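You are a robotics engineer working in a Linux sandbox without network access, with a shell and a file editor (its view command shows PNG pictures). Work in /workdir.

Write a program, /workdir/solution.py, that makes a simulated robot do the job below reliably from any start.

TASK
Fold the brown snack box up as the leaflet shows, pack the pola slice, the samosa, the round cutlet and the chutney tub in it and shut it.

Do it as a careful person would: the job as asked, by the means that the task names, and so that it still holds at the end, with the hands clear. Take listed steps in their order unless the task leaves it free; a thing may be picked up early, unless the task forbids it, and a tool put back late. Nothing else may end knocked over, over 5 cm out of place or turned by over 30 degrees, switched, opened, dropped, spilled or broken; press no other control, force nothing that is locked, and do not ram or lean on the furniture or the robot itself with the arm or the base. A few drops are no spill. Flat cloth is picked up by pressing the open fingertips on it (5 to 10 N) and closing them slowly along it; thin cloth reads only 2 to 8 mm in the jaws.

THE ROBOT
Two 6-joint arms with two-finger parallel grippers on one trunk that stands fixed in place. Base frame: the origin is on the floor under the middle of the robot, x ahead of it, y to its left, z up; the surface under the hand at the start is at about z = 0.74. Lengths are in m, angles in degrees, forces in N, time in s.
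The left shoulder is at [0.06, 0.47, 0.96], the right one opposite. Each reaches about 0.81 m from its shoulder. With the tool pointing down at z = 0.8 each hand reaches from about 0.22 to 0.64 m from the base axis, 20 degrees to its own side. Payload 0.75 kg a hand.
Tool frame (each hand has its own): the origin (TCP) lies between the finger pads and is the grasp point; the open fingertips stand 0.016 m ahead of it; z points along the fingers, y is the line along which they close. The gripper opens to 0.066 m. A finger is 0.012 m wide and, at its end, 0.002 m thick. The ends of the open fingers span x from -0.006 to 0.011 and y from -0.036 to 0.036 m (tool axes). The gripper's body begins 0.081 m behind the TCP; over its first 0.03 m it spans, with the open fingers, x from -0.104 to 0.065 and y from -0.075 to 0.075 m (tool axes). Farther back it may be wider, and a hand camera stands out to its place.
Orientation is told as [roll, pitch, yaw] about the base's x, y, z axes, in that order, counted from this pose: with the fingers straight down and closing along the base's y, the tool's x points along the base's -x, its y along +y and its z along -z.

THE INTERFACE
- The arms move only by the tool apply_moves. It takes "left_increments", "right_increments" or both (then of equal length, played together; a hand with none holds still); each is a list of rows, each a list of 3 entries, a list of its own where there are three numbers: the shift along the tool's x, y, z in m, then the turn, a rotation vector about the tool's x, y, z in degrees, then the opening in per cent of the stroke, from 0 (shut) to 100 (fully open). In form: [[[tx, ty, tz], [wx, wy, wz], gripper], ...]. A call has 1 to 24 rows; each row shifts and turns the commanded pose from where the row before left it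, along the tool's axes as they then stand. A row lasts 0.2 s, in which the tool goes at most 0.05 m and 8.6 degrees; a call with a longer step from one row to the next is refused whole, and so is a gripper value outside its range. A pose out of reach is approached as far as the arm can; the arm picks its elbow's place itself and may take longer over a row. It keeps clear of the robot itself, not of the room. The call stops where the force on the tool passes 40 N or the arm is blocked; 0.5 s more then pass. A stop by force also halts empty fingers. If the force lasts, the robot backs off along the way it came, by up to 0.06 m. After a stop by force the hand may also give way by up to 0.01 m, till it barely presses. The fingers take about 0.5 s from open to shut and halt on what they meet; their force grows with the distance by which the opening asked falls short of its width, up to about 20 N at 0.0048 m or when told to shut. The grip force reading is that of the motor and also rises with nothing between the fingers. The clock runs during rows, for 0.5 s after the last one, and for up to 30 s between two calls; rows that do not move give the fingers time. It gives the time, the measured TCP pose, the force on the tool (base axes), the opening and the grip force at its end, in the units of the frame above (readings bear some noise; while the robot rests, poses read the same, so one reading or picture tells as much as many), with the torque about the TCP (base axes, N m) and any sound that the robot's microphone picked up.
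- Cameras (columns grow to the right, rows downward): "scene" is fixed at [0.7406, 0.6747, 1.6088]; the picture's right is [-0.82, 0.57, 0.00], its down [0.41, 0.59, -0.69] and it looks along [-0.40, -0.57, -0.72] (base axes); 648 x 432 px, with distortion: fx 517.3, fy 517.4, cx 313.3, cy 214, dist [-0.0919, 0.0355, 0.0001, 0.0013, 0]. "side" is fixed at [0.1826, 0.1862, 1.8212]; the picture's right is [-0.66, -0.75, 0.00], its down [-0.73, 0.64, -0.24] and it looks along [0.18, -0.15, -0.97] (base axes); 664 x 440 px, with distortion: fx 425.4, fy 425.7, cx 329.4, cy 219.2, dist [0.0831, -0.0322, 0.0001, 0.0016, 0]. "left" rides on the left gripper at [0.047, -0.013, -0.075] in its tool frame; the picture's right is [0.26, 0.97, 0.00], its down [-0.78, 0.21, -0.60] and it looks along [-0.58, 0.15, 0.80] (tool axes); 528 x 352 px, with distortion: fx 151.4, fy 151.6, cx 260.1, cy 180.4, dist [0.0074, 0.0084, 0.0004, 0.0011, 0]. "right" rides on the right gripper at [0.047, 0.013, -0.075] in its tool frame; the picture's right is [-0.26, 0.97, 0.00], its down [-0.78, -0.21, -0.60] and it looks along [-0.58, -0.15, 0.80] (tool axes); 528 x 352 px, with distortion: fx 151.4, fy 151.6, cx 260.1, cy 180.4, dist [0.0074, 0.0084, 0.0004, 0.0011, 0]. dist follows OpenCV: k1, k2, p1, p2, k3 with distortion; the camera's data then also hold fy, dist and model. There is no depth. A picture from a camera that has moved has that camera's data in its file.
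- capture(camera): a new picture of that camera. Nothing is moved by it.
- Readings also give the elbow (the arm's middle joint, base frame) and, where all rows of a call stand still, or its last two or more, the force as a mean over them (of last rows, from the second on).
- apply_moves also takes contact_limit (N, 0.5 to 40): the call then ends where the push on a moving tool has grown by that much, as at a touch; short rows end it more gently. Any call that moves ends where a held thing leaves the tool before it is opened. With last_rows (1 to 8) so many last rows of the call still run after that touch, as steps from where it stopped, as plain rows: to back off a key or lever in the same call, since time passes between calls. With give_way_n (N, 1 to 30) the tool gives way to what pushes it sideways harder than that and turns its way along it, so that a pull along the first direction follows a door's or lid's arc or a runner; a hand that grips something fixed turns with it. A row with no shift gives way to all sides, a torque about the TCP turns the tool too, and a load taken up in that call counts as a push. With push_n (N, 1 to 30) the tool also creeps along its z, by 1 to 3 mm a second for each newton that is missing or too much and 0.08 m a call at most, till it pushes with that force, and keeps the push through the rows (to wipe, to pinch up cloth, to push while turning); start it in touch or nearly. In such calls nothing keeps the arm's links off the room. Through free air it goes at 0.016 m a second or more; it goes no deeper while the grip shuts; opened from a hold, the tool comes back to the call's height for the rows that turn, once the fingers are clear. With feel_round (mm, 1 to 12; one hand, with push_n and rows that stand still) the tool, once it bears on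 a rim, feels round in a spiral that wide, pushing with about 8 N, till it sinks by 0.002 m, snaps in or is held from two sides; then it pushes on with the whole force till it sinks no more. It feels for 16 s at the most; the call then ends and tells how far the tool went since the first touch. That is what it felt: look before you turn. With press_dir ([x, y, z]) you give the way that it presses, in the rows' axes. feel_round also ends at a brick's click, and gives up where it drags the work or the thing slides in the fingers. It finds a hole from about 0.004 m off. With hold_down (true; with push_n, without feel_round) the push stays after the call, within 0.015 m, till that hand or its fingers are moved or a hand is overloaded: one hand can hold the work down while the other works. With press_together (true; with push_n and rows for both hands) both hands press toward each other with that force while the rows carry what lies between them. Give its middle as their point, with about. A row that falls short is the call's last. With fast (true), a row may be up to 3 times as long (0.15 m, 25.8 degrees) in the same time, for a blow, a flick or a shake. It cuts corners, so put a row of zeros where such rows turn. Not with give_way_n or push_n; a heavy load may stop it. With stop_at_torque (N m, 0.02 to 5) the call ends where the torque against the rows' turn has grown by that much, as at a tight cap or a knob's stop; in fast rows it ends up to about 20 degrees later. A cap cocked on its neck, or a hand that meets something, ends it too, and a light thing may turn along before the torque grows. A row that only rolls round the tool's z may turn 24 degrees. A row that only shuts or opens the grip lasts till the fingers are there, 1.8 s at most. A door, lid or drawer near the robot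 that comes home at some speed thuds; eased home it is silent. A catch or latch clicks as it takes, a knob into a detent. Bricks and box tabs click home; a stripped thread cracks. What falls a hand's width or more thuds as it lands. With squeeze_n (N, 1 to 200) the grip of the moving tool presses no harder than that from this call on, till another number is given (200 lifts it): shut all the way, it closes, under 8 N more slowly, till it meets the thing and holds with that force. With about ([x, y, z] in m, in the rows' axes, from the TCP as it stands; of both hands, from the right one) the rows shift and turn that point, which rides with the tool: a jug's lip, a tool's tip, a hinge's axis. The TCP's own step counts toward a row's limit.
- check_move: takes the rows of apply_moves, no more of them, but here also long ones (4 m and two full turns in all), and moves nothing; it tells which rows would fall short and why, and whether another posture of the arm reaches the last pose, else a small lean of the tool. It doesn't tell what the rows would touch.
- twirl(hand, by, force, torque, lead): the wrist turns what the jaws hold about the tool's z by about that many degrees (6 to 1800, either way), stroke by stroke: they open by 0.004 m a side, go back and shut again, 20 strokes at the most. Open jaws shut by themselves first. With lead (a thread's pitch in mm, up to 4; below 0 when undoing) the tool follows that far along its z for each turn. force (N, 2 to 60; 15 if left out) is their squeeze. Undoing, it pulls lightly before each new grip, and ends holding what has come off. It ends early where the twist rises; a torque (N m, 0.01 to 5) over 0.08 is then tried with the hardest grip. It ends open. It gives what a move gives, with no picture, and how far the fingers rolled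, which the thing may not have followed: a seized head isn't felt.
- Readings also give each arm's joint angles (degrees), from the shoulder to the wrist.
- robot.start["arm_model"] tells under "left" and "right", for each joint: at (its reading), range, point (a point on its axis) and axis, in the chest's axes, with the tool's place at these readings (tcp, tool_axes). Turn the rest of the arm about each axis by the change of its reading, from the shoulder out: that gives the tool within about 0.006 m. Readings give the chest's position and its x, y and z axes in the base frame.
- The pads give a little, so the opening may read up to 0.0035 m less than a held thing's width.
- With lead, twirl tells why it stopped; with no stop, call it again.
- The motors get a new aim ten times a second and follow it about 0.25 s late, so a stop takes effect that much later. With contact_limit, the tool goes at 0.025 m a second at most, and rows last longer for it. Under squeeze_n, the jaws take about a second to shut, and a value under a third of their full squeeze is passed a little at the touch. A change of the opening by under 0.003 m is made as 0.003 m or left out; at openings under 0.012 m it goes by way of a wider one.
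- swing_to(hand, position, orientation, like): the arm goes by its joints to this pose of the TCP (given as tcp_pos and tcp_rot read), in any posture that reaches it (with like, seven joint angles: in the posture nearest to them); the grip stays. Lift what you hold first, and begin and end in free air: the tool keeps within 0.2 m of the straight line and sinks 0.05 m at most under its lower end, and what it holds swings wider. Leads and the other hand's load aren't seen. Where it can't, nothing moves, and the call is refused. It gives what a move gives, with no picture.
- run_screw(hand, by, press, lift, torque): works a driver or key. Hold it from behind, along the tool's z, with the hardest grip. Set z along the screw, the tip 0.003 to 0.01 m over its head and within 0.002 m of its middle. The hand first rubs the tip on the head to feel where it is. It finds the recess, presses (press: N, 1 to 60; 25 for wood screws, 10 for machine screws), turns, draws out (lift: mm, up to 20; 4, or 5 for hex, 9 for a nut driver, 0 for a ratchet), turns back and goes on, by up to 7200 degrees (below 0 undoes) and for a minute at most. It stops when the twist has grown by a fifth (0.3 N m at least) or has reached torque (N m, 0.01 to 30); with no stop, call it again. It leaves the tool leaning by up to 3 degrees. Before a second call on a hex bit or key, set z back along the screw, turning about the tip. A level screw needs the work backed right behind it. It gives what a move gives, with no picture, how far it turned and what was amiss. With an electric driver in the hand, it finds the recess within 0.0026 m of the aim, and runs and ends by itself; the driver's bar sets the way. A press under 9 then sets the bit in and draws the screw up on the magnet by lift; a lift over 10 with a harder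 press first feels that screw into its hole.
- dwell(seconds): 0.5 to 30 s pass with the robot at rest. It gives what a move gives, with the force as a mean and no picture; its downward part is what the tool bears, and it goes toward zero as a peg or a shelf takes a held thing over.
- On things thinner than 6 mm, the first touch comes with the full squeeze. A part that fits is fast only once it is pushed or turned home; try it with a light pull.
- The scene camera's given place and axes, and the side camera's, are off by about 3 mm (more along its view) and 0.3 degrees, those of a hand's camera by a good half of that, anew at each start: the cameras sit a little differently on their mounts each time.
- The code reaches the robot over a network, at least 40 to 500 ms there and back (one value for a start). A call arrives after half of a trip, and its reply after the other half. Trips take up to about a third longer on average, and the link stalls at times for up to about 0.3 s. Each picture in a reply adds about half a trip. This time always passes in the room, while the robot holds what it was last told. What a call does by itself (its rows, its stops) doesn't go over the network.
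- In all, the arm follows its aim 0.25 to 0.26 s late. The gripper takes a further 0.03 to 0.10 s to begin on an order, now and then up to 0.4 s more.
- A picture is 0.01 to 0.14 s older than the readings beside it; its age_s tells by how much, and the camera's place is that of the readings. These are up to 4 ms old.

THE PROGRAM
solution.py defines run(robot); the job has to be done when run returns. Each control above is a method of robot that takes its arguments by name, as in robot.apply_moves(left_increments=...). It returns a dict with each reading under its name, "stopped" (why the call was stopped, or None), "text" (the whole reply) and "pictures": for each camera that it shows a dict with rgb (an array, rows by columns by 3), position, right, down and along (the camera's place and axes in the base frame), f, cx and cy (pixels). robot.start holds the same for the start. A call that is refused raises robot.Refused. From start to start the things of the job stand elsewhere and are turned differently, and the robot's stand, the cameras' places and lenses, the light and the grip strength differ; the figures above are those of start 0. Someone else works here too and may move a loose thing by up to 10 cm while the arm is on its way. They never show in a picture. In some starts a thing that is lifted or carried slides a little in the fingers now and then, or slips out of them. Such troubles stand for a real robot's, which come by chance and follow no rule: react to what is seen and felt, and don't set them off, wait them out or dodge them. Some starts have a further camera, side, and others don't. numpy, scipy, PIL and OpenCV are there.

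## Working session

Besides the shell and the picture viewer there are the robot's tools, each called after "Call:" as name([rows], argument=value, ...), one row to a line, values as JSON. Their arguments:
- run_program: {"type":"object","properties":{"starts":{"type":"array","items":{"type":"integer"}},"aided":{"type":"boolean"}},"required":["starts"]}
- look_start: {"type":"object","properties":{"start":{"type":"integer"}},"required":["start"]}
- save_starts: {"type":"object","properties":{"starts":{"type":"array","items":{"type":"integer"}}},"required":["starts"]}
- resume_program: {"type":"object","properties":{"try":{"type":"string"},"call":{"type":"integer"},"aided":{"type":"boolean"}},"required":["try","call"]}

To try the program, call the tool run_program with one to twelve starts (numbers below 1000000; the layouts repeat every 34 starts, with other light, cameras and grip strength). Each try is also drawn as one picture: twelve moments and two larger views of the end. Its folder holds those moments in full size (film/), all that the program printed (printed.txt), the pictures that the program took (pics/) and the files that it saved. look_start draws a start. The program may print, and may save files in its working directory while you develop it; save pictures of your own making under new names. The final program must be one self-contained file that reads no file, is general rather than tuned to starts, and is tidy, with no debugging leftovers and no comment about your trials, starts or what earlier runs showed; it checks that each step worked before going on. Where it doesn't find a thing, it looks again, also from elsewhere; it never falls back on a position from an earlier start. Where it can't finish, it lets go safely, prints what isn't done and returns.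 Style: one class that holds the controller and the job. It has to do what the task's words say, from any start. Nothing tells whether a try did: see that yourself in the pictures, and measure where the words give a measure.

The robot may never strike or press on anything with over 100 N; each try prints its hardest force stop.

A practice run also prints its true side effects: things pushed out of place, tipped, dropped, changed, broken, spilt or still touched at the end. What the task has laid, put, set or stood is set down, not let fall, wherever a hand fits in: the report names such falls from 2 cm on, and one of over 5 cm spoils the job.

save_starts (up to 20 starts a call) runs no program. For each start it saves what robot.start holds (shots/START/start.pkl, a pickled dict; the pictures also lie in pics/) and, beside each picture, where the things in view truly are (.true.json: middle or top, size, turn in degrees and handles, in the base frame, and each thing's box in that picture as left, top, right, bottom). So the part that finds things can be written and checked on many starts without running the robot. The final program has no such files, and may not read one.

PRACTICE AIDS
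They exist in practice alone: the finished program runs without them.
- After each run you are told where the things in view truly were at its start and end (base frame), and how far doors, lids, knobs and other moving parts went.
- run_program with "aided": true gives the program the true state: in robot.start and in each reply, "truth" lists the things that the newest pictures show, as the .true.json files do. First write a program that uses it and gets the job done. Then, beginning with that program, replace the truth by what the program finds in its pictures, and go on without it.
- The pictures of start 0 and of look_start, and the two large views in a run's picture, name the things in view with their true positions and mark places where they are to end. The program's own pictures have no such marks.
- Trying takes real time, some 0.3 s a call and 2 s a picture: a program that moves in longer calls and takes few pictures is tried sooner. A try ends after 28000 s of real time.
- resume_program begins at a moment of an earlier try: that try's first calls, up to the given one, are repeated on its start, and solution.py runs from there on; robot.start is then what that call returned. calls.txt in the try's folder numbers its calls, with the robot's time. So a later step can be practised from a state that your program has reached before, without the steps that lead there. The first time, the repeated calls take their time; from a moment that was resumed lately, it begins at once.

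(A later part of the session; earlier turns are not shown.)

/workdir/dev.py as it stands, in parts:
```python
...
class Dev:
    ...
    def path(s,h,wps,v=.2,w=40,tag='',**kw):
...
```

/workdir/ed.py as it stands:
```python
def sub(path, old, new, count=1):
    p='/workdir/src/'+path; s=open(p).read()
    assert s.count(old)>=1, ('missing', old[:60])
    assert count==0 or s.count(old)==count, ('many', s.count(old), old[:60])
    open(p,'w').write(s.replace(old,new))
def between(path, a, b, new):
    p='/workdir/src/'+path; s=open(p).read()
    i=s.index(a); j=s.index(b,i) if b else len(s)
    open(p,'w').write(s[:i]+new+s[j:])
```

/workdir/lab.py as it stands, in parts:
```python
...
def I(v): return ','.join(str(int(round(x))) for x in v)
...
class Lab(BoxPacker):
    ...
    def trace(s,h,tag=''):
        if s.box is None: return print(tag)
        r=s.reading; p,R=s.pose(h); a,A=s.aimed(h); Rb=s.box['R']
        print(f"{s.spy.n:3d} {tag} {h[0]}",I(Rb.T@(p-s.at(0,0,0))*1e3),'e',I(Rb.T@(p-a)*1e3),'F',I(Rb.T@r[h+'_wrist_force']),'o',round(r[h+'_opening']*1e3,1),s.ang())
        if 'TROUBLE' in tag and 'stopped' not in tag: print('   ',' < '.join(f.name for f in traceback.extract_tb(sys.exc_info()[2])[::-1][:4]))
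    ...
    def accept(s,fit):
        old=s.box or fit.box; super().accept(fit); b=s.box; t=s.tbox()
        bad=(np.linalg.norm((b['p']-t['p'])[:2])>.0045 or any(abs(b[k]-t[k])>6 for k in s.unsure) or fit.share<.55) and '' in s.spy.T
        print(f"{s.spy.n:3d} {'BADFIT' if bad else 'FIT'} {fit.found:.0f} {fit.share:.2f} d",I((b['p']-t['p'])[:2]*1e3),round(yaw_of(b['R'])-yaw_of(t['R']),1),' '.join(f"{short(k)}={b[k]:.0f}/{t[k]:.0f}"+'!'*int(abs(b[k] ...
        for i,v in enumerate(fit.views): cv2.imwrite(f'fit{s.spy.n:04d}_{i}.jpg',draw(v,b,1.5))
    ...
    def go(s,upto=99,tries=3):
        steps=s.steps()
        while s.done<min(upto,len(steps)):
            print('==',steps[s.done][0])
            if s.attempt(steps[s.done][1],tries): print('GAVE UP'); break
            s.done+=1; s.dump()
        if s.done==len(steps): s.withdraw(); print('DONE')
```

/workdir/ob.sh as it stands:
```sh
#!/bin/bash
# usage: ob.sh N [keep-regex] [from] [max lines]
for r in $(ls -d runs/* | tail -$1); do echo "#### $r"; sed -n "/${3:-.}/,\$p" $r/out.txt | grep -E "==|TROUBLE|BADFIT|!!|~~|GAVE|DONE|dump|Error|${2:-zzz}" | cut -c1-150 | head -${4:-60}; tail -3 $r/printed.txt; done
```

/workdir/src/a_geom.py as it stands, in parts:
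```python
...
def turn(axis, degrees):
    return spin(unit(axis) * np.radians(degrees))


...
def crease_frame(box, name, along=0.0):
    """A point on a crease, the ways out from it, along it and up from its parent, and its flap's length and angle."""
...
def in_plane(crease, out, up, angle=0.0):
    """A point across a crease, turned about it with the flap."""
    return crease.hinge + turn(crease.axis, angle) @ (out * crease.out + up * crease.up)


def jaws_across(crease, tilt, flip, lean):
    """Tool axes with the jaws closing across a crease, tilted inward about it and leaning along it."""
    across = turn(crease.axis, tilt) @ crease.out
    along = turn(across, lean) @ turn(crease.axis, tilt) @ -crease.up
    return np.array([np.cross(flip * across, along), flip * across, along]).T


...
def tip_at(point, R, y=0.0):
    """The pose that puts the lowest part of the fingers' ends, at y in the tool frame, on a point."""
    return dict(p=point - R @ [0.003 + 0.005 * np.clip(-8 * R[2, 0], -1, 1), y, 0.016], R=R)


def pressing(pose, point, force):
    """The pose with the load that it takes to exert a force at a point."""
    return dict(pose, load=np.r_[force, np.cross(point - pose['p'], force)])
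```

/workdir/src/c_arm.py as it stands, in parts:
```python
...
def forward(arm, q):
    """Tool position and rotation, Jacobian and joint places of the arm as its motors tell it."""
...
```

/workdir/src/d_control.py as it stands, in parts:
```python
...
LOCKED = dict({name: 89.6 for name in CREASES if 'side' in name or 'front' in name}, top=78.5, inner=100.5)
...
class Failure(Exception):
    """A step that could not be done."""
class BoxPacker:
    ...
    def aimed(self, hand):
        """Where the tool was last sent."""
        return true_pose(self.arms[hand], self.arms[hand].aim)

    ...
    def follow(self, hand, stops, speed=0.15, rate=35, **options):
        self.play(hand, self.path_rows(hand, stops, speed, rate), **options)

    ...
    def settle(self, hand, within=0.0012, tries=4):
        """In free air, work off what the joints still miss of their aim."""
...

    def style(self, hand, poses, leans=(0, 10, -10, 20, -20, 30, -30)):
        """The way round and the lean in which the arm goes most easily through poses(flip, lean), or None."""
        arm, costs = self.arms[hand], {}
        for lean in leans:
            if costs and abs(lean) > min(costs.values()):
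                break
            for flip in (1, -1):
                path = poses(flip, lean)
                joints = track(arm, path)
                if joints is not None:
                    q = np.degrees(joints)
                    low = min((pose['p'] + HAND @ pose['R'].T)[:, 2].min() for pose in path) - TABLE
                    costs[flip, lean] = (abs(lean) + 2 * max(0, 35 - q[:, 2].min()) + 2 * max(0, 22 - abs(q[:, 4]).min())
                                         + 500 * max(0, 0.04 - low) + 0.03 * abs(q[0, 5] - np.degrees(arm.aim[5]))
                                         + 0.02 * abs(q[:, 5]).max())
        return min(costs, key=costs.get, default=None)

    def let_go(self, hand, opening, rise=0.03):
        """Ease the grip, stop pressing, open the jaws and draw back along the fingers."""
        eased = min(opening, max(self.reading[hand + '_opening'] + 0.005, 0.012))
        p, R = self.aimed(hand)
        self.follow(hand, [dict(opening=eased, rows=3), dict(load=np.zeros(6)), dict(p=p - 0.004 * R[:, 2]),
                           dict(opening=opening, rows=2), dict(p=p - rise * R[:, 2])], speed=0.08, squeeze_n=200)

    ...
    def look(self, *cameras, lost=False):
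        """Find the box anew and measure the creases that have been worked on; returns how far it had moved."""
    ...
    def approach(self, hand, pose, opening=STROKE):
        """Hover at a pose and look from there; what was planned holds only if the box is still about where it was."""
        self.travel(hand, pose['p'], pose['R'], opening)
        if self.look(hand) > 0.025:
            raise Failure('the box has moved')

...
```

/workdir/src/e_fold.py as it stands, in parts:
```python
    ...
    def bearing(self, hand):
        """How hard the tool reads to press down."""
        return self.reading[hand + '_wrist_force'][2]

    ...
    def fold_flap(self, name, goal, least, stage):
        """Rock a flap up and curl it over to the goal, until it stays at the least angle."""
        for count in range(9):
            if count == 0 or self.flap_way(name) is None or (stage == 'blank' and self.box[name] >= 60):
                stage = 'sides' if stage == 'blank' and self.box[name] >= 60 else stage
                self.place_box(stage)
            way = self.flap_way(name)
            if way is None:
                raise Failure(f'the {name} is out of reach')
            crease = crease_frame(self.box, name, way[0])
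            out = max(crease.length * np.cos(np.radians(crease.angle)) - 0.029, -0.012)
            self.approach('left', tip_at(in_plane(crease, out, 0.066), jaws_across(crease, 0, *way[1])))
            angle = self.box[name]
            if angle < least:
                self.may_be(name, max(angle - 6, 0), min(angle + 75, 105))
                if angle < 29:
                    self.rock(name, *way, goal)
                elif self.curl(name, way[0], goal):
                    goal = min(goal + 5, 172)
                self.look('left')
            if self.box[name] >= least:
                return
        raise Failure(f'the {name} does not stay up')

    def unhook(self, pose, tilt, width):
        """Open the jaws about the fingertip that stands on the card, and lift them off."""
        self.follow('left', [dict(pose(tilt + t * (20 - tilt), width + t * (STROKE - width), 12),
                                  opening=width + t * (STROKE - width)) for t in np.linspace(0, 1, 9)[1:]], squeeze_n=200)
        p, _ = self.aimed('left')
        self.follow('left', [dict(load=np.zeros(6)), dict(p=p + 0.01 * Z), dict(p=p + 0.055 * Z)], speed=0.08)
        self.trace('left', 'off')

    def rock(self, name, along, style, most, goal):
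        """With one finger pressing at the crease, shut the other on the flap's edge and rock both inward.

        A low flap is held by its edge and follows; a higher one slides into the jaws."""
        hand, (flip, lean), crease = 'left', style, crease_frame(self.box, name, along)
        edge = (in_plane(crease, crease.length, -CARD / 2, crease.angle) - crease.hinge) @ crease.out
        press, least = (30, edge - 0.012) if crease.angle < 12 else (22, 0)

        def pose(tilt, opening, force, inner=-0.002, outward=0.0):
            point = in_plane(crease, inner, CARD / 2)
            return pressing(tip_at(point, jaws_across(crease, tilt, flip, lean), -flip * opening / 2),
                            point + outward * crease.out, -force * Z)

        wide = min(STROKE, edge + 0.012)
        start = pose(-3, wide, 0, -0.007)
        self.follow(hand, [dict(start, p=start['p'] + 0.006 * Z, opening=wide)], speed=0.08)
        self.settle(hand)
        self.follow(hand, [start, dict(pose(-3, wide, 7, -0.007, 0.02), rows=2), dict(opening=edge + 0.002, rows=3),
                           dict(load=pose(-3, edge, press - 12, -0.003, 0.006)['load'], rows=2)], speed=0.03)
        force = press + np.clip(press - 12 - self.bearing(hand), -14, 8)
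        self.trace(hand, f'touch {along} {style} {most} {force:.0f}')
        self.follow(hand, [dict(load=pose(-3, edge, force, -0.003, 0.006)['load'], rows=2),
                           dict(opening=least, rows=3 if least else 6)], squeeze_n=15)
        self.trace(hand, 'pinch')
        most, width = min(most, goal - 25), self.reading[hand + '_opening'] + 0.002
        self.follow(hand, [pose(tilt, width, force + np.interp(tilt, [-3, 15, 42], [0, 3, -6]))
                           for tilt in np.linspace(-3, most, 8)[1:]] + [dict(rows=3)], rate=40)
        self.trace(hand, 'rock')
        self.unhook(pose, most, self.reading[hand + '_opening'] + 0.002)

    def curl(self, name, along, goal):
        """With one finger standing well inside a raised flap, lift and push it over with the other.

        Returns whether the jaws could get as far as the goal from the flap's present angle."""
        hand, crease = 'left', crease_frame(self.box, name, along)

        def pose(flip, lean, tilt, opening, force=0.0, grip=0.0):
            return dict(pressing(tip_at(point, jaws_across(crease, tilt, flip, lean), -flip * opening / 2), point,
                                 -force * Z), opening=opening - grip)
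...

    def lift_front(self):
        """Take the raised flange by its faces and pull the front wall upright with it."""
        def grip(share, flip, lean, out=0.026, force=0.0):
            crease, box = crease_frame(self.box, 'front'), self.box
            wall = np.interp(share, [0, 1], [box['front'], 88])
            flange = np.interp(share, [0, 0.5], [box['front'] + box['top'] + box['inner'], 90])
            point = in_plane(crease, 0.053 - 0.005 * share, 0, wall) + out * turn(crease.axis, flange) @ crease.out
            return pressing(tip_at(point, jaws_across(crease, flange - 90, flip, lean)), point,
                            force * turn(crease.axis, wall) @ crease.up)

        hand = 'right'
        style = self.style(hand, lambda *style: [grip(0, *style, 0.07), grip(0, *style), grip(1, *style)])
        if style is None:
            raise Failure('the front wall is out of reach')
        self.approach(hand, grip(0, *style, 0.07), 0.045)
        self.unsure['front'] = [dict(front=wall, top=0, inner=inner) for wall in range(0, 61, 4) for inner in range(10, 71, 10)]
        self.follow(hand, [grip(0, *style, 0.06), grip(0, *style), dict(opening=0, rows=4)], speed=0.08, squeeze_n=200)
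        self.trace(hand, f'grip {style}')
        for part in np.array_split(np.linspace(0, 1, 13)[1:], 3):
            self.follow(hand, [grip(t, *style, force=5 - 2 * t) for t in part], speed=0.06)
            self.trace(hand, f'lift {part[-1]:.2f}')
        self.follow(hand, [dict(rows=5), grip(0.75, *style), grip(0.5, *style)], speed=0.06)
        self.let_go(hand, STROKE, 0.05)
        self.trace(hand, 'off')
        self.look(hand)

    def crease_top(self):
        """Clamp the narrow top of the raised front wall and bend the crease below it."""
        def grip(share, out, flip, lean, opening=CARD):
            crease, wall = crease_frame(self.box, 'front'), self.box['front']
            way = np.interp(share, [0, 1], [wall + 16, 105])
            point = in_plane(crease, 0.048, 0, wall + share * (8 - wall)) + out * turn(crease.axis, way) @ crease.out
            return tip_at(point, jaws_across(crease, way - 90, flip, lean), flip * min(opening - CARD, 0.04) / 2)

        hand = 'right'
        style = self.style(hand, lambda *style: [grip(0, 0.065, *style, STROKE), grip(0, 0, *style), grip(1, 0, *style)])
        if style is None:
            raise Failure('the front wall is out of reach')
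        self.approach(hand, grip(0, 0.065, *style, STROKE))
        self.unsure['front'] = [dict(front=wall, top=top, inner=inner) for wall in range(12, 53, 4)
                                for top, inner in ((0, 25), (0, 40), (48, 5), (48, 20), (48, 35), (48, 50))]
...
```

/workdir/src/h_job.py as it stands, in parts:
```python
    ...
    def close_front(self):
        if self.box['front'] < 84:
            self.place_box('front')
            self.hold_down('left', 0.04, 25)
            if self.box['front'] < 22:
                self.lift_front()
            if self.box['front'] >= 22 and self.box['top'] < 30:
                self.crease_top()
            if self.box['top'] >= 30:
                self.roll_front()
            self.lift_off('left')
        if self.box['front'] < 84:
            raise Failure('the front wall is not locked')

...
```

Call:
run_program(starts=[17,8], aided=true)

```text
start 17: the program ran to its end; ended at 699 s after 388 calls; force stops 0; side effects: none; picture: runs/078_start17/film.png
truly, at the start (base frame, m): brown snack box middle [0.393, 0.122, 0.741], turned 32.0 degrees; pola slice middle [0.539, -0.193, 0.761], turned -101.0 degrees; brown snack box inside top [0.392, 0.124, 0.743], turned 32.0 degrees; samosa middle [0.458, -0.177, 0.759], turned -101.0 degrees; round cutlet middle [0.375, -0.16, 0.759], turned 79.0 degrees; chutney tub middle [0.294, -0.144, 0.761], turned -101.0 degrees; small white board middle [0.416, -0.169, 0.745], turned -101.0 degrees; brown snack box left front ear middle [0.358, -0.05, 0.741], turned to -0.0 degrees (shut 90.0, open 0.0); brown snack box left side middle [0.291, 0.058, 0.741], turned to 0.0 degrees (shut 90.0, open 0.0); brown snack box back wall middle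 [0.327, 0.229, 0.741], turned to -0.0 degrees (shut 90.0, open 0.0); brown snack box left back ear middle [0.225, 0.165, 0.741], turned to 0.0 degrees (shut 90.0, open 0.0); brown snack box inner wall middle [0.488, -0.031, 0.741], turned to 0.0 degrees (shut 90.0, open 0.0); brown snack box wall top middle [0.474, -0.008, 0.741], turned to -0.0 degrees (shut 90.0, open 0.0); brown snack box front wall middle [0.46, 0.015, 0.741], turned to -0.0 degrees (shut 90.0, open 0.0); brown snack box right side middle [0.496, 0.186, 0.741], turned to 0.0 degrees (shut 90.0, open 0.0); brown snack box right back ear middle [0.429, 0.292, 0.741], turned to 0.0 degrees (shut 90.0, open 0.0)
truly, at the end (base frame, m): brown snack box middle [0.387, 0.15, 0.741], turned 35.0 degrees; pola slice middle [0.539, -0.193, 0.761], turned -101.0 degrees; brown snack box inside top [0.386, 0.151, 0.743], turned 35.0 degrees; samosa middle [0.458, -0.177, 0.759], turned -101.0 degrees; round cutlet middle [0.375, -0.16, 0.759], turned 79.0 degrees; chutney tub middle [0.294, -0.144, 0.761], turned -101.0 degrees; brown snack box right side middle [0.485, 0.22, 0.742], turned to 0.2 degrees (shut 90.0, open 0.0); brown snack box right back ear middle [0.413, 0.322, 0.742], turned to 0.5 degrees (shut 90.0, open 0.0); brown snack box right front ear middle [0.559, 0.115, 0.742], turned to 0.3 degrees (shut 90.0, open 0.0); brown snack box back wall middle [0.314, 0.253, 0.742], turned to 0.0 degrees (shut 90.0, open 0.0); brown snack box front wall middle [0.459, 0.047, 0.742], turned to 0.2 degrees (shut 90.0, open 0.0); brown snack box wall top middle [0.475, 0.025, 0.742], turned to -0.1 degrees (shut 90.0, open 0.0); brown snack box inner wall middle [0.491, 0.003, 0.742], turned to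 -0.0 degrees (shut 90.0, open 0.0); brown snack box left side middle [0.288, 0.08, 0.741], turned to 0.0 degrees (shut 90.0, open 0.0); brown snack box right lid wing middle [0.333, 0.418, 0.742], turned to 0.1 degrees (shut 90.0, open 0.0); snack box leaflet middle [0.731, 0.106, 0.873], turned -86.0 degrees
truly, parts that move: brown snack box left front ear turns from 90 (shut) to 0 (open) degrees: -0 at the start, -0 to 0.3 on the way, 0.3 at the end; brown snack box left side turns from 90 (shut) to 0 (open) degrees: 0 at the start, 0 to 0 on the way, 0 at the end; brown snack box back wall turns from 90 (shut) to 0 (open) degrees: -0 at the start, -0 to 0.1 on the way, 0 at the end; brown snack box left back ear turns from 90 (shut) to 0 (open) degrees: 0 at the start, 0 to 0.3 on the way, 0.3 at the end; brown snack box inner wall turns from 90 (shut) to 0 (open) degrees: 0 at the start, 0 to 0 on the way, -0 at the end; brown snack box wall top turns from 90 (shut) to 0 (open) degrees: -0 at the start, -0.1 to -0 on the way, -0.1 at the end; brown snack box front wall turns from 90 (shut) to 0 (open) degrees: -0 at the start, -0 to 0.3 on the way, 0.2 at the end; brown snack box right side turns from 90 (shut) to 0 (open) degrees: 0 at the start, 0 to 0.4 on the way, 0.2 at the end

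start 8: the program ran to its end; ended at 733 s after 351 calls; force stops 0; side effects: none; picture: runs/078_start8/film.png
truly, at the start (base frame, m): brown snack box middle [0.432, 0.145, 0.741], turned 23.0 degrees; pola slice middle [0.533, -0.151, 0.761], turned -89.0 degrees; brown snack box inside top [0.431, 0.146, 0.743], turned 23.0 degrees; samosa middle [0.45, -0.153, 0.759], turned -89.0 degrees; round cutlet middle [0.366, -0.153, 0.759], turned 91.0 degrees; chutney tub middle [0.283, -0.154, 0.761], turned -89.0 degrees; small white board middle [0.408, -0.153, 0.745], turned -89.0 degrees; brown snack box left side middle [0.321, 0.097, 0.741], turned to 0.0 degrees (shut 90.0, open 0.0); brown snack box left back ear middle [0.271, 0.212, 0.741], turned to 0.0 degrees (shut 90.0, open 0.0); green napkin middle [0.638, -0.414, 0.763], its own corners [[0.653, -0.417, 0.741], [0.671, -0.31, 0.741], [0.606, -0.345, 0.754], [0.621, -0.533, 0.741]], 23% lying open; brown snack box left front ear middle [0.372, -0.02, 0.741], turned to -0.0 degrees (shut 90.0, open 0.0); brown snack box back wall middle [0.381, 0.26, 0.741], turned to -0.0 degrees (shut 90.0, open 0.0); brown snack box front wall middle [0.482, 0.03, 0.741], turned to -0.0 degrees (shut 90.0, open 0.0); brown snack box wall top middle [0.493, 0.004, 0.741], turned to -0.0 degrees (shut 90.0, open 0.0); brown snack box inner wall middle [0.503, -0.02, 0.741], turned to 0.0 degrees (shut 90.0, open 0.0); brown snack box right side middle [0.542, 0.193, 0.741], turned to 0.0 degrees (shut 90.0, open 0.0)
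truly, at the end (base frame, m): brown snack box middle [0.402, 0.251, 0.742], turned -10.0 degrees; pola slice middle [0.533, -0.151, 0.761], turned -89.0 degrees; brown snack box inside top [0.402, 0.253, 0.743], turned -10.0 degrees; samosa middle [0.45, -0.153, 0.759], turned -89.0 degrees; round cutlet middle [0.366, -0.153, 0.759], turned 91.0 degrees; chutney tub middle [0.283, -0.154, 0.761], turned -89.0 degrees; brown snack box inner wall middle [0.373, 0.086, 0.764], turned to 52.4 degrees (shut 90.0, open 0.0); brown snack box wall top middle [0.376, 0.1, 0.742], turned to 10.3 degrees (shut 90.0, open 0.0); brown snack box front wall middle [0.38, 0.127, 0.742], turned to -0.2 degrees (shut 90.0, open 0.0); brown snack box right front ear middle [0.453, 0.141, 0.768], turned to 87.4 degrees (shut 90.0, open 0.0); brown snack box left front ear middle [0.315, 0.165, 0.769], turned to 87.8 degrees (shut 90.0, open 0.0); brown snack box right side middle [0.499, 0.234, 0.766], turned to 85.6 degrees (shut 90.0, open 0.0); brown snack box left side middle [0.304, 0.268, 0.766], turned to 83.0 degrees (shut 90.0, open 0.0); small white board middle [0.408, -0.153, 0.745], turned -89.0 degrees; brown snack box right back ear middle [0.489, 0.336, 0.767], turned to 88.2 degrees (shut 90.0, open 0.0); brown snack box left back ear middle [0.347, 0.361, 0.769], turned to 89.7 degrees (shut 90.0, open 0.0)
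truly, parts that move: brown snack box left side turns from 90 (shut) to 0 (open) degrees: 0 at the start, 0 to 143.3 on the way, 83 at the end; brown snack box left back ear turns from 90 (shut) to 0 (open) degrees: 0 at the start, -15.6 to 155.8 on the way, 89.7 at the end; brown snack box left front ear turns from 90 (shut) to 0 (open) degrees: -0 at the start, -15.2 to 153.6 on the way, 87.8 at the end; brown snack box back wall turns from 90 (shut) to 0 (open) degrees: -0 at the start, -0.6 to 0.5 on the way, -0.1 at the end; brown snack box front wall turns from 90 (shut) to 0 (open) degrees: -0 at the start, -0.2 to 0.9 on the way, -0.2 at the end; brown snack box wall top turns from 90 (shut) to 0 (open) degrees: -0 at the start, -0.6 to 28.6 on the way, 10.3 at the end; brown snack box inner wall turns from 90 (shut) to 0 (open) degrees: 0 at the start, 0 to 102.5 on the way, 52.4 at the end; brown snack box right side turns from 90 (shut) to 0 (open) degrees: 0 at the start, 0 to 147.3 on the way, 85.6 at the end
```

```bash
cd /workdir; ./ob.sh 2 ' off | place |  ear ' . 70 | cut -c1-110
```

```text
#### runs/078_start17
== finding the blank
 13 BADFIT 151 0.73 d -1,4 -0.1 
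 20 BADFIT 122 0.67 d -2,4 -0.1 
 23 BADFIT 102 0.68 d -3,4 -0.1 
 23 BADFIT 102 0.68 d -3,4 -0.1 
 25 BADFIT 103 0.72 d -3,4 -0.1 
 25 BADFIT 103 0.72 d -3,4 -0.1 
dump 25 step 1 real 23s
== raising the sides
 28 BADFIT 77 0.74 d -4,6 -0.0 
 35 off l 123,-1,83 e 2,2,-1 F 0,-1,-3 o 65.9 T=394,123,32
 38 BADFIT 243 0.74 d -4,4 0.2 fs=2/0
 41 BADFIT 77 0.73 d -5,5 0.2 
 51 off l 118,-4,84 e -2,-1,0 F -1,0,-3 o 65.9 T=394,124,32
 54 BADFIT 240 0.73 d -4,3 0.3 fs=2/0
 57 BADFIT 79 0.75 d -5,4 0.3 
 67 off l 120,-4,86 e 0,-1,2 F 1,-3,-2 o 65.9 T=395,125,32
 70 BADFIT 241 0.73 d -4,3 0.4 fs=2/0
 73 BADFIT 76 0.72 d -5,4 0.5 
 80 off l 121,-3,83 e 1,0,-1 F 0,1,-3 o 65.9 T=394,126,32
 86 BADFIT 79 0.75 d -4,4 0.6 
 92 off l 121,-3,82 e 1,0,-2 F 0,1,-3 o 65.9 T=394,128,33
 98 BADFIT 78 0.75 d -5,4 -0.3 
104 off l 121,-3,83 e 1,0,-1 F 0,0,-3 o 65.7 T=395,129,33
107 BADFIT 243 0.73 d -4,2 -0.2 fs=2/0
110 BADFIT 79 0.75 d -6,4 -0.1 
116 off l 120,-3,82 e 0,0,-2 F 0,0,-3 o 65.9 T=394,132,33
119 BADFIT 241 0.73 d -4,2 0.2 fs=2/0
122 BADFIT 78 0.75 d -6,4 0.3 
128 off l 120,-2,83 e 0,1,-2 F -1,1,-3 o 65.9 T=393,133,33
131 BADFIT 247 0.74 d -4,2 0.2 fs=1/0
134 BADFIT 77 0.73 d -6,3 0.4 
144 off l 120,-2,85 e 0,1,0 F 0,0,-2 o 65.9 T=390,134,33
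147 BADFIT 240 0.72 d -5,2 0.4 fs=2/0
147 TROUBLE the far side does not stay up l 121,-3,85 e 0,1,0 F 0,0,-3 o 65.9 
153 BADFIT 287 0.74 d -4,1 0.4 
156 BADFIT 80 0.74 d -6,4 0.5 
163 off l 120,-3,83 e 0,0,-1 F 0,0,-3 o 65.9 T=389,135,34
166 BADFIT 249 0.75 d -4,2 -0.4 fs=2/0
169 BADFIT 80 0.75 d -6,4 -0.3 
176 off l 121,-3,82 e 1,0,-2 F 0,0,-3 o 65.5 T=389,137,34
182 BADFIT 79 0.76 d -5,3 -0.1 
188 off l 120,-2,81 e 0,1,-3 F 1,-1,-2 o 65.9 T=390,137,34
191 BADFIT 243 0.73 d -5,2 -0.1 fs=2/0
194 BADFIT 80 0.74 d -6,4 0.0 
200 off l 121,-2,82 e 1,1,-3 F -1,1,-2 o 65.9 T=390,138,34
203 BADFIT 246 0.74 d -5,1 0.0 fs=1/0
206 BADFIT 79 0.73 d -6,3 0.1 
215 off l 120,-3,83 e 0,0,-1 F 0,1,-3 o 65.7 
218 BADFIT 241 0.72 d -5,1 0.1 fs=2/0
221 BADFIT 79 0.74 d -6,3 0.1 
230 off l 120,-2,84 e -1,1,-1 F 0,0,-3 o 65.8 T=389,138,34
233 BADFIT 252 0.76 d -5,1 0.1 fs=2/0
236 BADFIT 81 0.75 d -6,3 0.2 
243 off l 121,-3,84 e 1,0,-1 F -1,1,-2 o 65.9 T=389,139,34
246 BADFIT 244 0.74 d -5,1 0.2 fs=2/0
249 BADFIT 81 0.75 d -6,3 0.2 
255 off l 121,-3,84 e 1,0,0 F 0,0,-3 o 65.9 T=389,139,34
258 BADFIT 250 0.75 d -5,2 0.2 fs=1/0
261 BADFIT 78 0.75 d -6,3 0.3 
267 off l 121,-3,83 e 1,0,-1 F 0,0,-3 o 65.9 T=388,140,34
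270 BADFIT 252 0.75 d -5,1 0.3 fs=0/0
270 TROUBLE the far side does not stay up l 121,-2,83 e 1,0,-1 F 0,0,-3 o 65.9 
276 BADFIT 286 0.74 d -5,1 0.3 
279 BADFIT 76 0.72 d -6,3 0.4 
286 off l 121,-3,84 e 1,0,-1 F 1,0,-3 o 65.7 T=389,142,34
289 BADFIT 251 0.75 d -5,0 0.5 fs=2/0
292 BADFIT 78 0.74 d -6,2 0.6 
298 off l 121,-3,84 e 1,0,0 F 0,0,-2 o 65.7 T=389,143,35
301 BADFIT 246 0.74 d -5,1 -0.2 fs=2/0
#### runs/078_start8
== finding the blank
  6 BADFIT 293 0.87 d -3,6 0.5 
  8 BADFIT 110 0.73 d -5,2 0.4 
  8 BADFIT 110 0.73 d -5,2 0.4 
 10 BADFIT 156 0.77 d -5,2 0.4 
 10 BADFIT 156 0.77 d -5,2 0.4 
 12 BADFIT 149 0.65 d -5,2 0.4 
 12 BADFIT 149 0.65 d -5,2 0.4 
 14 BADFIT 112 0.80 d -5,2 0.4 
 14 BADFIT 112 0.80 d -5,2 0.4 
 19 BADFIT 139 0.71 d -5,1 0.4 
 19 BADFIT 137 0.71 d -5,1 0.4 
 22 BADFIT 105 0.69 d -5,1 0.4 
 22 BADFIT 107 0.71 d -5,1 0.4 
 24 BADFIT 113 0.75 d -5,1 0.4 
 24 BADFIT 113 0.75 d -5,1 0.4 
dump 24 step 1 real 25s
== raising the sides
 27 BADFIT 83 0.78 d -5,4 0.5 
 34 off l 120,-3,82 e 0,0,-2 F -1,0,-3 o 66.1 T=432,146,24
 37 BADFIT 325 0.83 d -5,0 -0.4 fs=1/0
 40 BADFIT 83 0.77 d -5,2 -0.3 
 50 off l 120,-2,87 e 0,1,3 F 0,-1,-3 o 66.1 T=427,146,24
 53 BADFIT 315 0.83 d -5,0 -0.0 fs=1/0
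 56 BADFIT 80 0.76 d -5,1 0.1 
 66 off l 118,-2,84 e -2,1,0 F 0,0,-2 o 66.1 T=426,145,24
 69 BADFIT 317 0.83 d -5,0 0.2 fs=2/2
 72 BADFIT 80 0.75 d -5,1 0.2 
 82 off l 120,-2,83 e -1,1,-2 F 1,-1,-2 o 65.5 T=421,144,24
 85 BADFIT 308 0.81 d -5,-1 0.2 fs=8/8
 88 BADFIT 83 0.76 d -5,1 0.3 
 95 off l 123,-2,80 e 3,1,-4 F 0,0,-2 o 65.8 fs=22 T=419,145,25
 98 BADFIT 294 0.80 d -5,-1 -0.3 fs=21/22
101 BADFIT 67 0.71 d -5,1 -0.2 
111 off l 119,-3,83 e -1,0,-2 F 0,0,-3 o 66.1 fs=35 T=415,144,26
114 BADFIT 277 0.78 d -5,0 0.0 fs=35/35
117 BADFIT 65 0.70 d -5,-1 0.2 
130 off l 99,-2,82 e -2,1,-2 F 0,0,-3 o 66.1 fs=70 T=409,142,25
133 BADFIT 278 0.83 d -5,0 0.5 fs=73/70
133 place sides 410,265 0.000 now 0.128 l 106,-2,82 e -2,1,-2 F 0,0,-3 o 66.1 
154 off l 76,-4,83 e -1,-1,-2 F 0,0,-2 o 65.5 fs=86 ffe=-7 fbe=-7 T=400,265,0
157 BADFIT 271 0.79 d -6,0 -0.0 fs=87/86 ffe=0/-7! fbe=0/-7!
157 place sides 410,265 0.000 now 0.017 l 87,-4,83 e -1,-1,-2 F 0,0,-2 o 65.5 
166 BADFIT 98 0.70 d -5,0 0.0 ffe=0/-7! fbe=0/-7!
175 off l -122,-2,83 e -2,1,-1 F 1,0,-3 o 66.1 ns=18 T=410,261,0
178 BADFIT 308 0.86 d -6,1 -0.1 ns=19/18 ffe=0/-7! fbe=0/-7!
181 BADFIT 83 0.68 d -5,1 -0.2 ffe=0/-7! fbe=0/-7!
191 off l -119,-3,84 e 1,0,0 F 0,0,-2 o 65.8 ns=33 T=411,261,0
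194 BADFIT 296 0.85 d -5,0 -0.0 ns=34/33 ffe=0/-7! fbe=0/-7!
197 BADFIT 81 0.69 d -5,1 -0.1 ffe=0/-7! fbe=0/-7!
212 off l -100,-2,84 e 1,1,-1 F 0,-1,-2 o 65.5 ns=66 T=420,260,1
215 BADFIT 282 0.84 d -5,1 -0.5 ns=66/66 ffe=0/-7! fbe=0/-7!
218 BADFIT 79 0.65 d -6,1 0.1 ffe=0/-7! fbe=0/-7!
231 off l -80,-4,85 e 1,-1,1 F 0,1,-3 o 66.1 ns=83 nfe=-2 nbe=-2 T=427,259,1
234 BADFIT 315 0.83 d -4,1 -0.1 ns=82/83 ffe=0/-7! fbe=0/-7!
dump 237 step 2 real 239s
== turning the ears in
247 BADFIT 73 0.64 d -8,0 -0.6 ffe=86/88 fbe=0/-7!
249 BADFIT 98 0.64 d -5,0 -0.2 nfe=-2/-2 fbe=0/-7!
258 BADFIT 80 0.62 d -5,0 -0.2 fbe=-8/-7
265 BADFIT 66 0.75 d -6,1 -0.4 fbe=90/88
265 place sides 410,265 0.000 now 0.034 l 62,101,94 e 1,-1,1 F 0,-1,-2 o 65.8 fbe=88 T=443,241,9
267 BADFIT 72 0.69 d -6,1 -0.0 
271 BADFIT 70 0.67 d -6,1 0.1 
274 BADFIT 99 0.78 d -6,1 -0.2 nbe=0/-2
281 BADFIT 165 0.88 d -5,0 0.5 nbe=91/90
dump 281 step 3 real 311s
== creasing the front wall
284 BADFIT 93 0.71 d -4,-1 0.4 
294 off l 3,-181,84 e 0,-1,-1 F 1,0,-2 o 66.1 T=403,250,-7
```

```bash
cd /workdir; cat ed.py; python - <<'EOF'
from ed import *
between('e_fold.py','    def rock(self','    def curl(self','''    def rock(self, name, along, style, most, goal, nudge):
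        """With one finger pressing at the crease, shut the other on the flap's edge and rock both inward.

        A low flap follows by friction, for which the outer finger must reach down to the table and the arm
        pushes inward as well; a higher one slides into the jaws."""
        hand, (flip, lean), crease = 'left', style, crease_frame(self.box, name, along)
        edge = (in_plane(crease, crease.length, -CARD / 2, crease.angle) - crease.hinge) @ crease.out
        press, push, inset, least = (27, 8, 0.004, edge - 0.012) if crease.angle < 12 else (22, 0, 0.002, 0)
        level = nudge - np.degrees(0.0028 / (edge + inset)) if crease.angle < 4 else -3

        def pose(tilt, opening, force, push=0.0, inset=inset, outward=0.008):
            point = in_plane(crease, -inset, CARD / 2)
            return pressing(tip_at(point, jaws_across(crease, tilt, flip, lean), -flip * opening / 2),
                            point + outward * crease.out, -force * Z - push * crease.out)

        wide = min(STROKE, edge + inset + 0.01)
        start = pose(level, wide, 0, 0, inset + 0.005)
        self.follow(hand, [dict(start, p=start['p'] + 0.006 * Z, opening=wide)], speed=0.08)
        self.settle(hand)
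        self.follow(hand, [start, dict(pose(level, wide, 7, 0, inset + 0.005, 0.02), rows=2), dict(opening=edge + inset, rows=3),
                           dict(load=pose(level, edge, press - 7)['load'], rows=3)], speed=0.03)
        force = press + np.clip(0.6 * (press - 7 - self.bearing(hand)), -9, 6)
        level += np.clip(level - np.degrees(np.arcsin(flip * self.pose(hand)[1][2, 1])), -1.5, 1.5)
        self.trace(hand, f'touch {along} {style} {most} {force:.0f} {level:.1f}')
        self.follow(hand, [dict(pose(level, edge + inset, force), rows=2), dict(opening=least, rows=4 if push else 6),
                           dict(load=pose(level, edge, force, push)['load'], rows=2)], squeeze_n=8 if push else 15)
        self.trace(hand, f'pinch {np.degrees(np.arcsin(flip * self.pose(hand)[1][2, 1])):.1f}')
        most, width = min(most, goal - 25), self.reading[hand + '_opening'] + 0.002
        self.follow(hand, [dict(rows=1)] + [pose(tilt, width, force - max(tilt - 15, 0) / 7, push)
                                            for tilt in np.linspace(level, most, 10)[1:]] + [dict(rows=3)], squeeze_n=15)
        self.trace(hand, 'rock')
        self.unhook(pose, most, self.reading[hand + '_opening'] + 0.002)

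''')
sub('e_fold.py','self.rock(name, *way, goal)','self.rock(name, *way, goal, (0, -0.4, 0.3)[count % 3])')
sub('e_fold.py','for count in range(9):','for count in range(12):')
s=open('lab.py').read()
s=s.replace("""        bad=(np.linalg.norm((b['p']-t['p'])[:2])>.0045 or any(abs(b[k]-t[k])>6 for k in s.unsure) or fit.share<.55) and '' in s.spy.T""","""        if s.room is None or not hasattr(s,'bias'): s.bias=b['p']-t['p']
        bad=(np.linalg.norm((b['p']-t['p']-s.bias)[:2])>.0045 or any(abs(b[k]-t[k])>6 for k in s.unsure) or fit.share<.55) and '' in s.spy.T""")
s=s.replace("I((b['p']-t['p'])[:2]*1e3)","I((b['p']-t['p']-s.bias)[:2]*1e3)").replace("(abs(b[k]-t[k])>6 and '' in s.spy.T)","(abs(b[k]-t[k])>9 and '' in s.spy.T)")
open('lab.py','w').write(s)
EOF
grep -c nudge src/e_fold.py; python -c "import lab"; cat > solution.py <<'EOF'
import sys; sys.path.insert(0,'/workdir')
from lab import *
def run(robot):
    s=Lab(robot); s.go(4,2)
EOF
```

```text
def sub(path, old, new, count=1):
    p='/workdir/src/'+path; s=open(p).read()
    assert s.count(old)>=1, ('missing', old[:60])
    assert count==0 or s.count(old)==count, ('many', s.count(old), old[:60])
    open(p,'w').write(s.replace(old,new))
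def between(path, a, b, new):
    p='/workdir/src/'+path; s=open(p).read()
    i=s.index(a); j=s.index(b,i) if b else len(s)
    open(p,'w').write(s[:i]+new+s[j:])
2
```

Call:
run_program(starts=[17], aided=true)

```text
start 17: the program ran to its end; ended at 516 s after 280 calls; force stops 0; side effects: none; picture: runs/079_start17/film.png
truly, at the start (base frame, m): brown snack box middle [0.393, 0.122, 0.741], turned 32.0 degrees; pola slice middle [0.539, -0.193, 0.761], turned -101.0 degrees; brown snack box inside top [0.392, 0.124, 0.743], turned 32.0 degrees; samosa middle [0.458, -0.177, 0.759], turned -101.0 degrees; round cutlet middle [0.375, -0.16, 0.759], turned 79.0 degrees; chutney tub middle [0.294, -0.144, 0.761], turned -101.0 degrees; small white board middle [0.416, -0.169, 0.745], turned -101.0 degrees; brown snack box left front ear middle [0.358, -0.05, 0.741], turned to -0.0 degrees (shut 90.0, open 0.0); brown snack box left side middle [0.291, 0.058, 0.741], turned to 0.0 degrees (shut 90.0, open 0.0); brown snack box back wall middle [0.327, 0.229, 0.741], turned to -0.0 degrees (shut 90.0, open 0.0); brown snack box left back ear middle [0.225, 0.165, 0.741], turned to 0.0 degrees (shut 90.0, open 0.0); brown snack box inner wall middle [0.488, -0.031, 0.741], turned to 0.0 degrees (shut 90.0, open 0.0); brown snack box wall top middle [0.474, -0.008, 0.741], turned to -0.0 degrees (shut 90.0, open 0.0); brown snack box front wall middle [0.46, 0.015, 0.741], turned to -0.0 degrees (shut 90.0, open 0.0); brown snack box right side middle [0.496, 0.186, 0.741], turned to 0.0 degrees (shut 90.0, open 0.0); brown snack box right back ear middle [0.429, 0.292, 0.741], turned to 0.0 degrees (shut 90.0, open 0.0)
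truly, at the end (base frame, m): brown snack box middle [0.412, 0.264, 0.742], turned -4.0 degrees; pola slice middle [0.539, -0.193, 0.761], turned -101.0 degrees; brown snack box inside top [0.412, 0.266, 0.743], turned -4.0 degrees; samosa middle [0.458, -0.177, 0.759], turned -101.0 degrees; round cutlet middle [0.375, -0.16, 0.759], turned 79.0 degrees; chutney tub middle [0.294, -0.144, 0.761], turned -101.0 degrees; brown snack box inner wall middle [0.399, 0.098, 0.763], turned to 65.0 degrees (shut 90.0, open 0.0); brown snack box wall top middle [0.4, 0.111, 0.742], turned to 0.6 degrees (shut 90.0, open 0.0); brown snack box front wall middle [0.402, 0.139, 0.742], turned to -0.1 degrees (shut 90.0, open 0.0); brown snack box right front ear middle [0.476, 0.159, 0.77], turned to 87.5 degrees (shut 90.0, open 0.0); brown snack box left front ear middle [0.334, 0.17, 0.769], turned to 87.4 degrees (shut 90.0, open 0.0); brown snack box right side middle [0.512, 0.256, 0.765], turned to 80.5 degrees (shut 90.0, open 0.0); brown snack box left side middle [0.312, 0.272, 0.765], turned to 82.0 degrees (shut 90.0, open 0.0); small white board middle [0.416, -0.169, 0.745], turned -101.0 degrees; brown snack box right back ear middle [0.493, 0.356, 0.77], turned to 90.4 degrees (shut 90.0, open 0.0); brown snack box left back ear middle [0.347, 0.367, 0.769], turned to 90.5 degrees (shut 90.0, open 0.0)
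truly, parts that move: brown snack box left front ear turns from 90 (shut) to 0 (open) degrees: -0 at the start, -14.4 to 153.9 on the way, 87.4 at the end; brown snack box left side turns from 90 (shut) to 0 (open) degrees: 0 at the start, 0 to 143 on the way, 82 at the end; brown snack box back wall turns from 90 (shut) to 0 (open) degrees: -0 at the start, -0.3 to 0.3 on the way, -0 at the end; brown snack box left back ear turns from 90 (shut) to 0 (open) degrees: 0 at the start, -14.7 to 158.6 on the way, 90.5 at the end; brown snack box inner wall turns from 90 (shut) to 0 (open) degrees: 0 at the start, -0.3 to 122.8 on the way, 65 at the end; brown snack box wall top turns from 90 (shut) to 0 (open) degrees: -0 at the start, -0.7 to 9.9 on the way, 0.6 at the end; brown snack box front wall turns from 90 (shut) to 0 (open) degrees: -0 at the start, -0.2 to 0.7 on the way, -0.1 at the end; brown snack box right side turns from 90 (shut) to 0 (open) degrees: 0 at the start, 0 to 139.3 on the way, 80.5 at the end
```

```bash
cd /workdir; ./ob.sh 1 ' off | place |  ear |touch|pinch' raising 70 | cut -c1-120
```

```text
#### runs/079_start17
== raising the sides
 31 touch 0.0 (1, 0) 42 27 -3.3 l 121,-5,16 e 1,-2,-1 F 0,-2,19 o 52.8 T=395,123,32
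 32 pinch -3.2 l 120,-6,16 e 1,-3,-1 F 10,0,23 o 52.5 
 35 off l 120,-4,84 e 2,-1,0 F 0,0,-2 o 65.9 fs=18 T=384,115,33
 45 touch 0.0 (1, 0) 42 22 -2.8 l 119,-1,16 e -1,2,-1 F 0,-1,14 o 49.1 T=386,116,34
 46 pinch -2.8 l 120,0,17 e 1,3,-1 F 3,-4,16 o 42.6 fs=20 T=384,116,34
 49 off l 123,-1,85 e 3,2,0 F 0,-1,-3 o 65.9 fs=31 T=383,115,34
 70 off l 102,-1,83 e 0,2,-2 F 0,0,-3 o 65.7 fs=65 T=377,113,33
 73 place sides 410,265 0.000 now 0.339 l 108,-2,83 e 0,2,-2 F 0,0,-3 o 65.7 
 95 off l 80,-3,84 e 0,-2,0 F 0,-1,-3 o 65.9 fs=80 ffe=0 fbe=0 T=391,259,-1
 98 place sides 410,265 0.000 now 0.039 l 95,-2,84 e 0,-2,0 F 0,-1,-3 o 65.9 
111 touch 0.0 (-1, 0) 42 22 -3.3 l -122,-4,17 e -2,-1,0 F -5,1,28 o 52.1 fs=80 T=413,259,0
112 pinch -3.3 l -123,-3,17 e -3,0,0 F -8,-2,15 o 44.0 T=412,259,-1
115 off l -117,-4,85 e 1,-1,1 F 0,1,-3 o 65.7 
123 touch 0.0 (-1, 0) 42 20 -4.0 l -124,-3,17 e -5,0,0 F -2,1,31 o 51.9 
124 pinch -4.3 l -119,1,17 e 0,4,0 F -1,0,2 o 35.3 T=432,262,-1
127 off l -118,-4,84 e 0,-1,0 F 0,0,-2 o 65.9 T=443,260,-2
139 touch 0.0 (-1, 0) 42 24 -2.9 l -120,-2,17 e -1,1,-1 F 1,0,24 o 52.4 T=440,259,-2
140 pinch -2.8 l -120,-2,17 e -1,1,-1 F -5,-3,16 o 51.9 
143 off l -118,-3,85 e 0,0,0 F 0,1,-2 o 65.9 T=445,259,-2
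151 touch 0.0 (-1, 0) 42 18 -3.2 l -122,-3,17 e -3,0,0 F -1,0,23 o 49.6 T=442,258,-2
152 pinch -3.0 l -123,-3,17 e -3,0,0 F 0,0,12 o 44.0 T=441,258,-2
155 off l -120,-4,84 e 0,-1,0 F 0,0,-3 o 65.9 ns=27 T=442,258,-2
167 touch 0.0 (-1, 0) 42 19 -2.9 l -116,-2,17 e 2,1,0 F -4,2,19 o 44.2 T=442,257,-2
168 pinch -3.5 l -109,-2,18 e 8,1,0 F 5,0,11 o 10.6 ns=70 T=435,258,-2
171 off l -118,-3,84 e 2,0,0 F -1,0,-3 o 65.9 ns=64 T=445,256,-2
191 off l -82,-4,86 e 0,-1,1 F 0,1,-2 o 65.9 ns=82 fs=80 nfe=-1 nbe=-1 T=452,256,-1
dump 194 step 2 real 184s
== turning the ears in
194 place sides 410,265 0.000 now 0.023 l -89,-3,86 e 0,-1,1 F 0,1,-2 o 65.9 
dump 237 step 3 real 239s
== creasing the front wall
246 touch 0.0 (-1, 0) 42 27 -3.5 l 2,-177,17 e -1,1,-1 F -1,0,20 o 52.6 ns=82 nbe=91 T=411,249,-3
247 pinch -3.2 l 3,-178,16 e 0,0,-1 F -4,-7,23 o 50.5 
250 off l 4,-177,85 e 1,1,1 F 0,0,-3 o 65.9 top=-1 inner=15 T=414,261,-3
259 touch 0.0 (-1, 0) 42 21 -2.9 l 3,-178,16 e 0,1,-1 F 1,1,17 o 50.3 T=414,258,-3
260 pinch -2.3 l 2,-180,17 e -1,-1,-1 F 3,-3,12 o 41.4 inner=17 T=414,260,-3
263 off l 2,-180,83 e -1,-1,-1 F 0,0,-2 o 65.9 top=0 inner=26 T=414,263,-4
273 touch 0.0 (-1, 0) 42 20 -2.8 l 4,-177,16 e 1,1,-1 F 0,1,18 o 45.6 T=415,260,-4
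274 pinch -3.8 l 5,-163,17 e 2,14,-1 F 1,5,18 o 6.2 top=10 inner=75 T=414,256,-4
277 off l 2,-178,82 e -1,1,-2 F 0,1,-3 o 65.9 top=1 inner=65 T=412,264,-4
dump 280 step 4 real 288s
```

```bash
cd /workdir; python - <<'EOF'
from ed import *
sub('e_fold.py','''        force = press + np.clip(0.6 * (press - 7 - self.bearing(hand)), -9, 6)
        level += np.clip(level - np.degrees(np.arcsin(flip * self.pose(hand)[1][2, 1])), -1.5, 1.5)
        self.trace(hand, f'touch {along} {style} {most} {force:.0f} {level:.1f}')
''','''        self.trace(hand, f'touch {along} {style} {most} {level:.1f}')
        self.give_in(hand)
        force = min(press, press + 27 - self.bearing(hand))
''')
sub('e_fold.py','(0, -0.4, 0.3)[count % 3]','(0, 0.4, -0.3)[count % 3]')
sub('d_control.py','''    def style(self''','''    def give_in(self, hand):
        """In touch, accept the tool's place as it is, so that only the load asked for acts on it."""
        arm = self.arms[hand]
        off = np.r_[self.pose(hand)[0] - self.aimed(hand)[0], 0, 0, 0]
        arm.trim = arm.trim + np.linalg.solve(forward(arm, arm.q)[2], off)

    def style(self''')
between('e_fold.py','    def lift_front(self',None,'''    def lift_front(self):
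        """Take the raised flange by its faces and pull the front wall up with it."""
        def grip(share, flip, lean, out=0.026, force=0.0):
            crease, box = crease_frame(self.box, 'front'), self.box
            wall = np.interp(share, [0, 1], [box['front'], 76])
            flange = np.interp(share, [0, 0.7], [box['front'] + box['top'] + box['inner'], 114])
            point = in_plane(crease, 0.054 - 0.004 * share, 0, wall) + out * turn(crease.axis, flange) @ crease.out
            return pressing(tip_at(point, jaws_across(crease, flange - 90, flip, lean)), point,
                            force * turn(crease.axis, wall) @ crease.up)

        hand = 'right'
        style = self.style(hand, lambda *style: [grip(0, *style, 0.07), grip(0, *style), grip(1, *style)])
        if style is None:
            raise Failure('the front wall is out of reach')
        self.approach(hand, grip(0, *style, 0.07), 0.045)
        self.unsure['front'] = [dict(front=wall, top=0, inner=inner) for wall in range(0, 61, 4) for inner in range(30, 91, 8)]
        self.follow(hand, [grip(0, *style, 0.06), grip(0, *style), dict(opening=0, rows=4)], speed=0.08, squeeze_n=200)
        self.trace(hand, f'grip {style}')
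        for part in np.array_split(np.linspace(0, 1, 13)[1:], 3):
            self.follow(hand, [grip(t, *style, force=5 - 2 * t) for t in part], speed=0.06)
            self.trace(hand, f'lift {part[-1]:.2f}')
        self.follow(hand, [dict(rows=5), grip(0.75, *style), grip(0.5, *style)], speed=0.06)
        self.let_go(hand, STROKE, 0.05)
        self.trace(hand, 'off')
        self.look(hand)

    def roll_front(self):
        """Stand the front wall up with one finger, roll its flange over the ears with the other and click it home."""
        def astride(wall, height, tilt, opening, flip, lean, push=0.0, press=0.0, off=0.0):
            """The outer fingertip on the wall at this height, the inner one pressing down."""
            crease = crease_frame(self.box, 'front')
            point = in_plane(crease, height, -CARD / 2, wall) + off * crease.out
            R = jaws_across(crease, tilt, flip, lean)
            pose = tip_at(point, R, flip * opening / 2)
            load = pressing(pose, point, push * turn(crease.axis, wall) @ crease.up)['load']
            return dict(pose, load=load + pressing(pose, point - flip * opening * R[:, 1], -press * Z)['load'],
                        opening=opening, rows=2)

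        def rolled(total, *style):
            """With the inner fingertip on the flange, when that is folded this far from the wall."""
            top = np.radians(np.interp(total - bent, [0, 40, 120], [0, 20, 80]))
            tip = 0.048j + 0.0065j * np.exp(-1j * top) + (CARD / 2 + 0.033j) * np.exp(-1j * np.radians(total))
            tip -= CARD * np.exp(-1j * np.radians(total))
            height = min(0.042, tip.imag)
            span = tip + CARD / 2 - 1j * height
            effort = np.interp(total - bent, [0, 40, 120], [0, 5, 9])
            return astride(91, height, -np.degrees(np.angle(span)), abs(span) - 0.0002 * effort, *style, 4,
                           effort * np.sin(np.radians(total)))

        def way(*style):
            wall = self.box['front']
            first = astride(wall, 0.034, 0, STROKE, *style, off=0.008 + 0.02 * np.cos(np.radians(wall)))
            over = -np.interp(bent, [45, 65, 90], [54, 43, 25])
            return ([dict(first, p=first['p'] + up * Z) for up in (0.06, 0.045, 0)]
                    + [astride(70, 0.036, 0, STROKE, *style, 2), astride(91, 0.038, -10, STROKE, *style, 4),
                       astride(91, 0.042, over, STROKE, *style, 4)]
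                    + [rolled(total, *style) for total in np.linspace(bent, 178, 10)])

        hand, bent = 'right', self.box['top'] + self.box['inner']
        style = self.style(hand, way)
        if style is None:
            raise Failure('the front wall is out of reach')
        self.approach(hand, way(*style)[0])
        stops, clicks = way(*style), self.clicks
        self.unsure['front'] = [dict(front=wall, top=top, inner=inner) for wall in range(20, 90, 5)
                                for top, inner in ((0, 60), (20, 60), (45, 55), (50, 70))] + [LOCKED]
        self.follow(hand, stops[1:3], speed=0.08)
        self.settle(hand)
        for stop in stops[3:]:
            self.follow(hand, [stop], speed=0.05)
            self.trace(hand, f'roll {stop["opening"] * 1000:.0f}')
        self.follow(hand, [dict(opening=0, rows=6)], squeeze_n=14)
        self.trace(hand, 'shut')
        for force in (12, 20, 27, 33, 39):
            if self.clicks > clicks or self.bearing(hand) > 30 or self.reading[hand + '_opening'] > 0.014:
                break
            self.follow(hand, [dict(load=np.r_[-force * Z, 0, 0, 0], rows=4)])
            self.trace(hand, f'drag {force}')
        self.follow(hand, [dict(load=np.zeros(6), rows=2)])
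        self.let_go(hand, 0.03 if self.clicks > clicks else STROKE, 0.075)
        self.trace(hand, 'off')
        if self.clicks > clicks:
            self.box.update(LOCKED)
        self.look(hand)
''')
sub('e_fold.py','''            tip = 0.048j + 0.0065j * np.exp(-1j * top) + (CARD / 2 + 0.033j) * np.exp(-1j * np.radians(total))
            tip -= CARD * np.exp(-1j * np.radians(total))
''','''            tip = 0.048j + 0.0065j * np.exp(-1j * top) + (0.033j - CARD / 2) * np.exp(-1j * np.radians(total))
''')
sub('h_job.py','''            if self.box['front'] >= 22 and self.box['top'] < 30:
                self.crease_top()
            if self.box['top'] >= 30:
''','''            if self.box['front'] >= 22:
''')
EOF
python -c "import lab" && cat > solution.py <<'EOF'
import sys; sys.path.insert(0,'/workdir')
from lab import *
def run(robot):
    s=Lab(robot,'079_start17',280); s.go(5,1)
EOF
cat solution.py | tail -1
```

```text
    s=Lab(robot,'079_start17',280); s.go(5,1)
```

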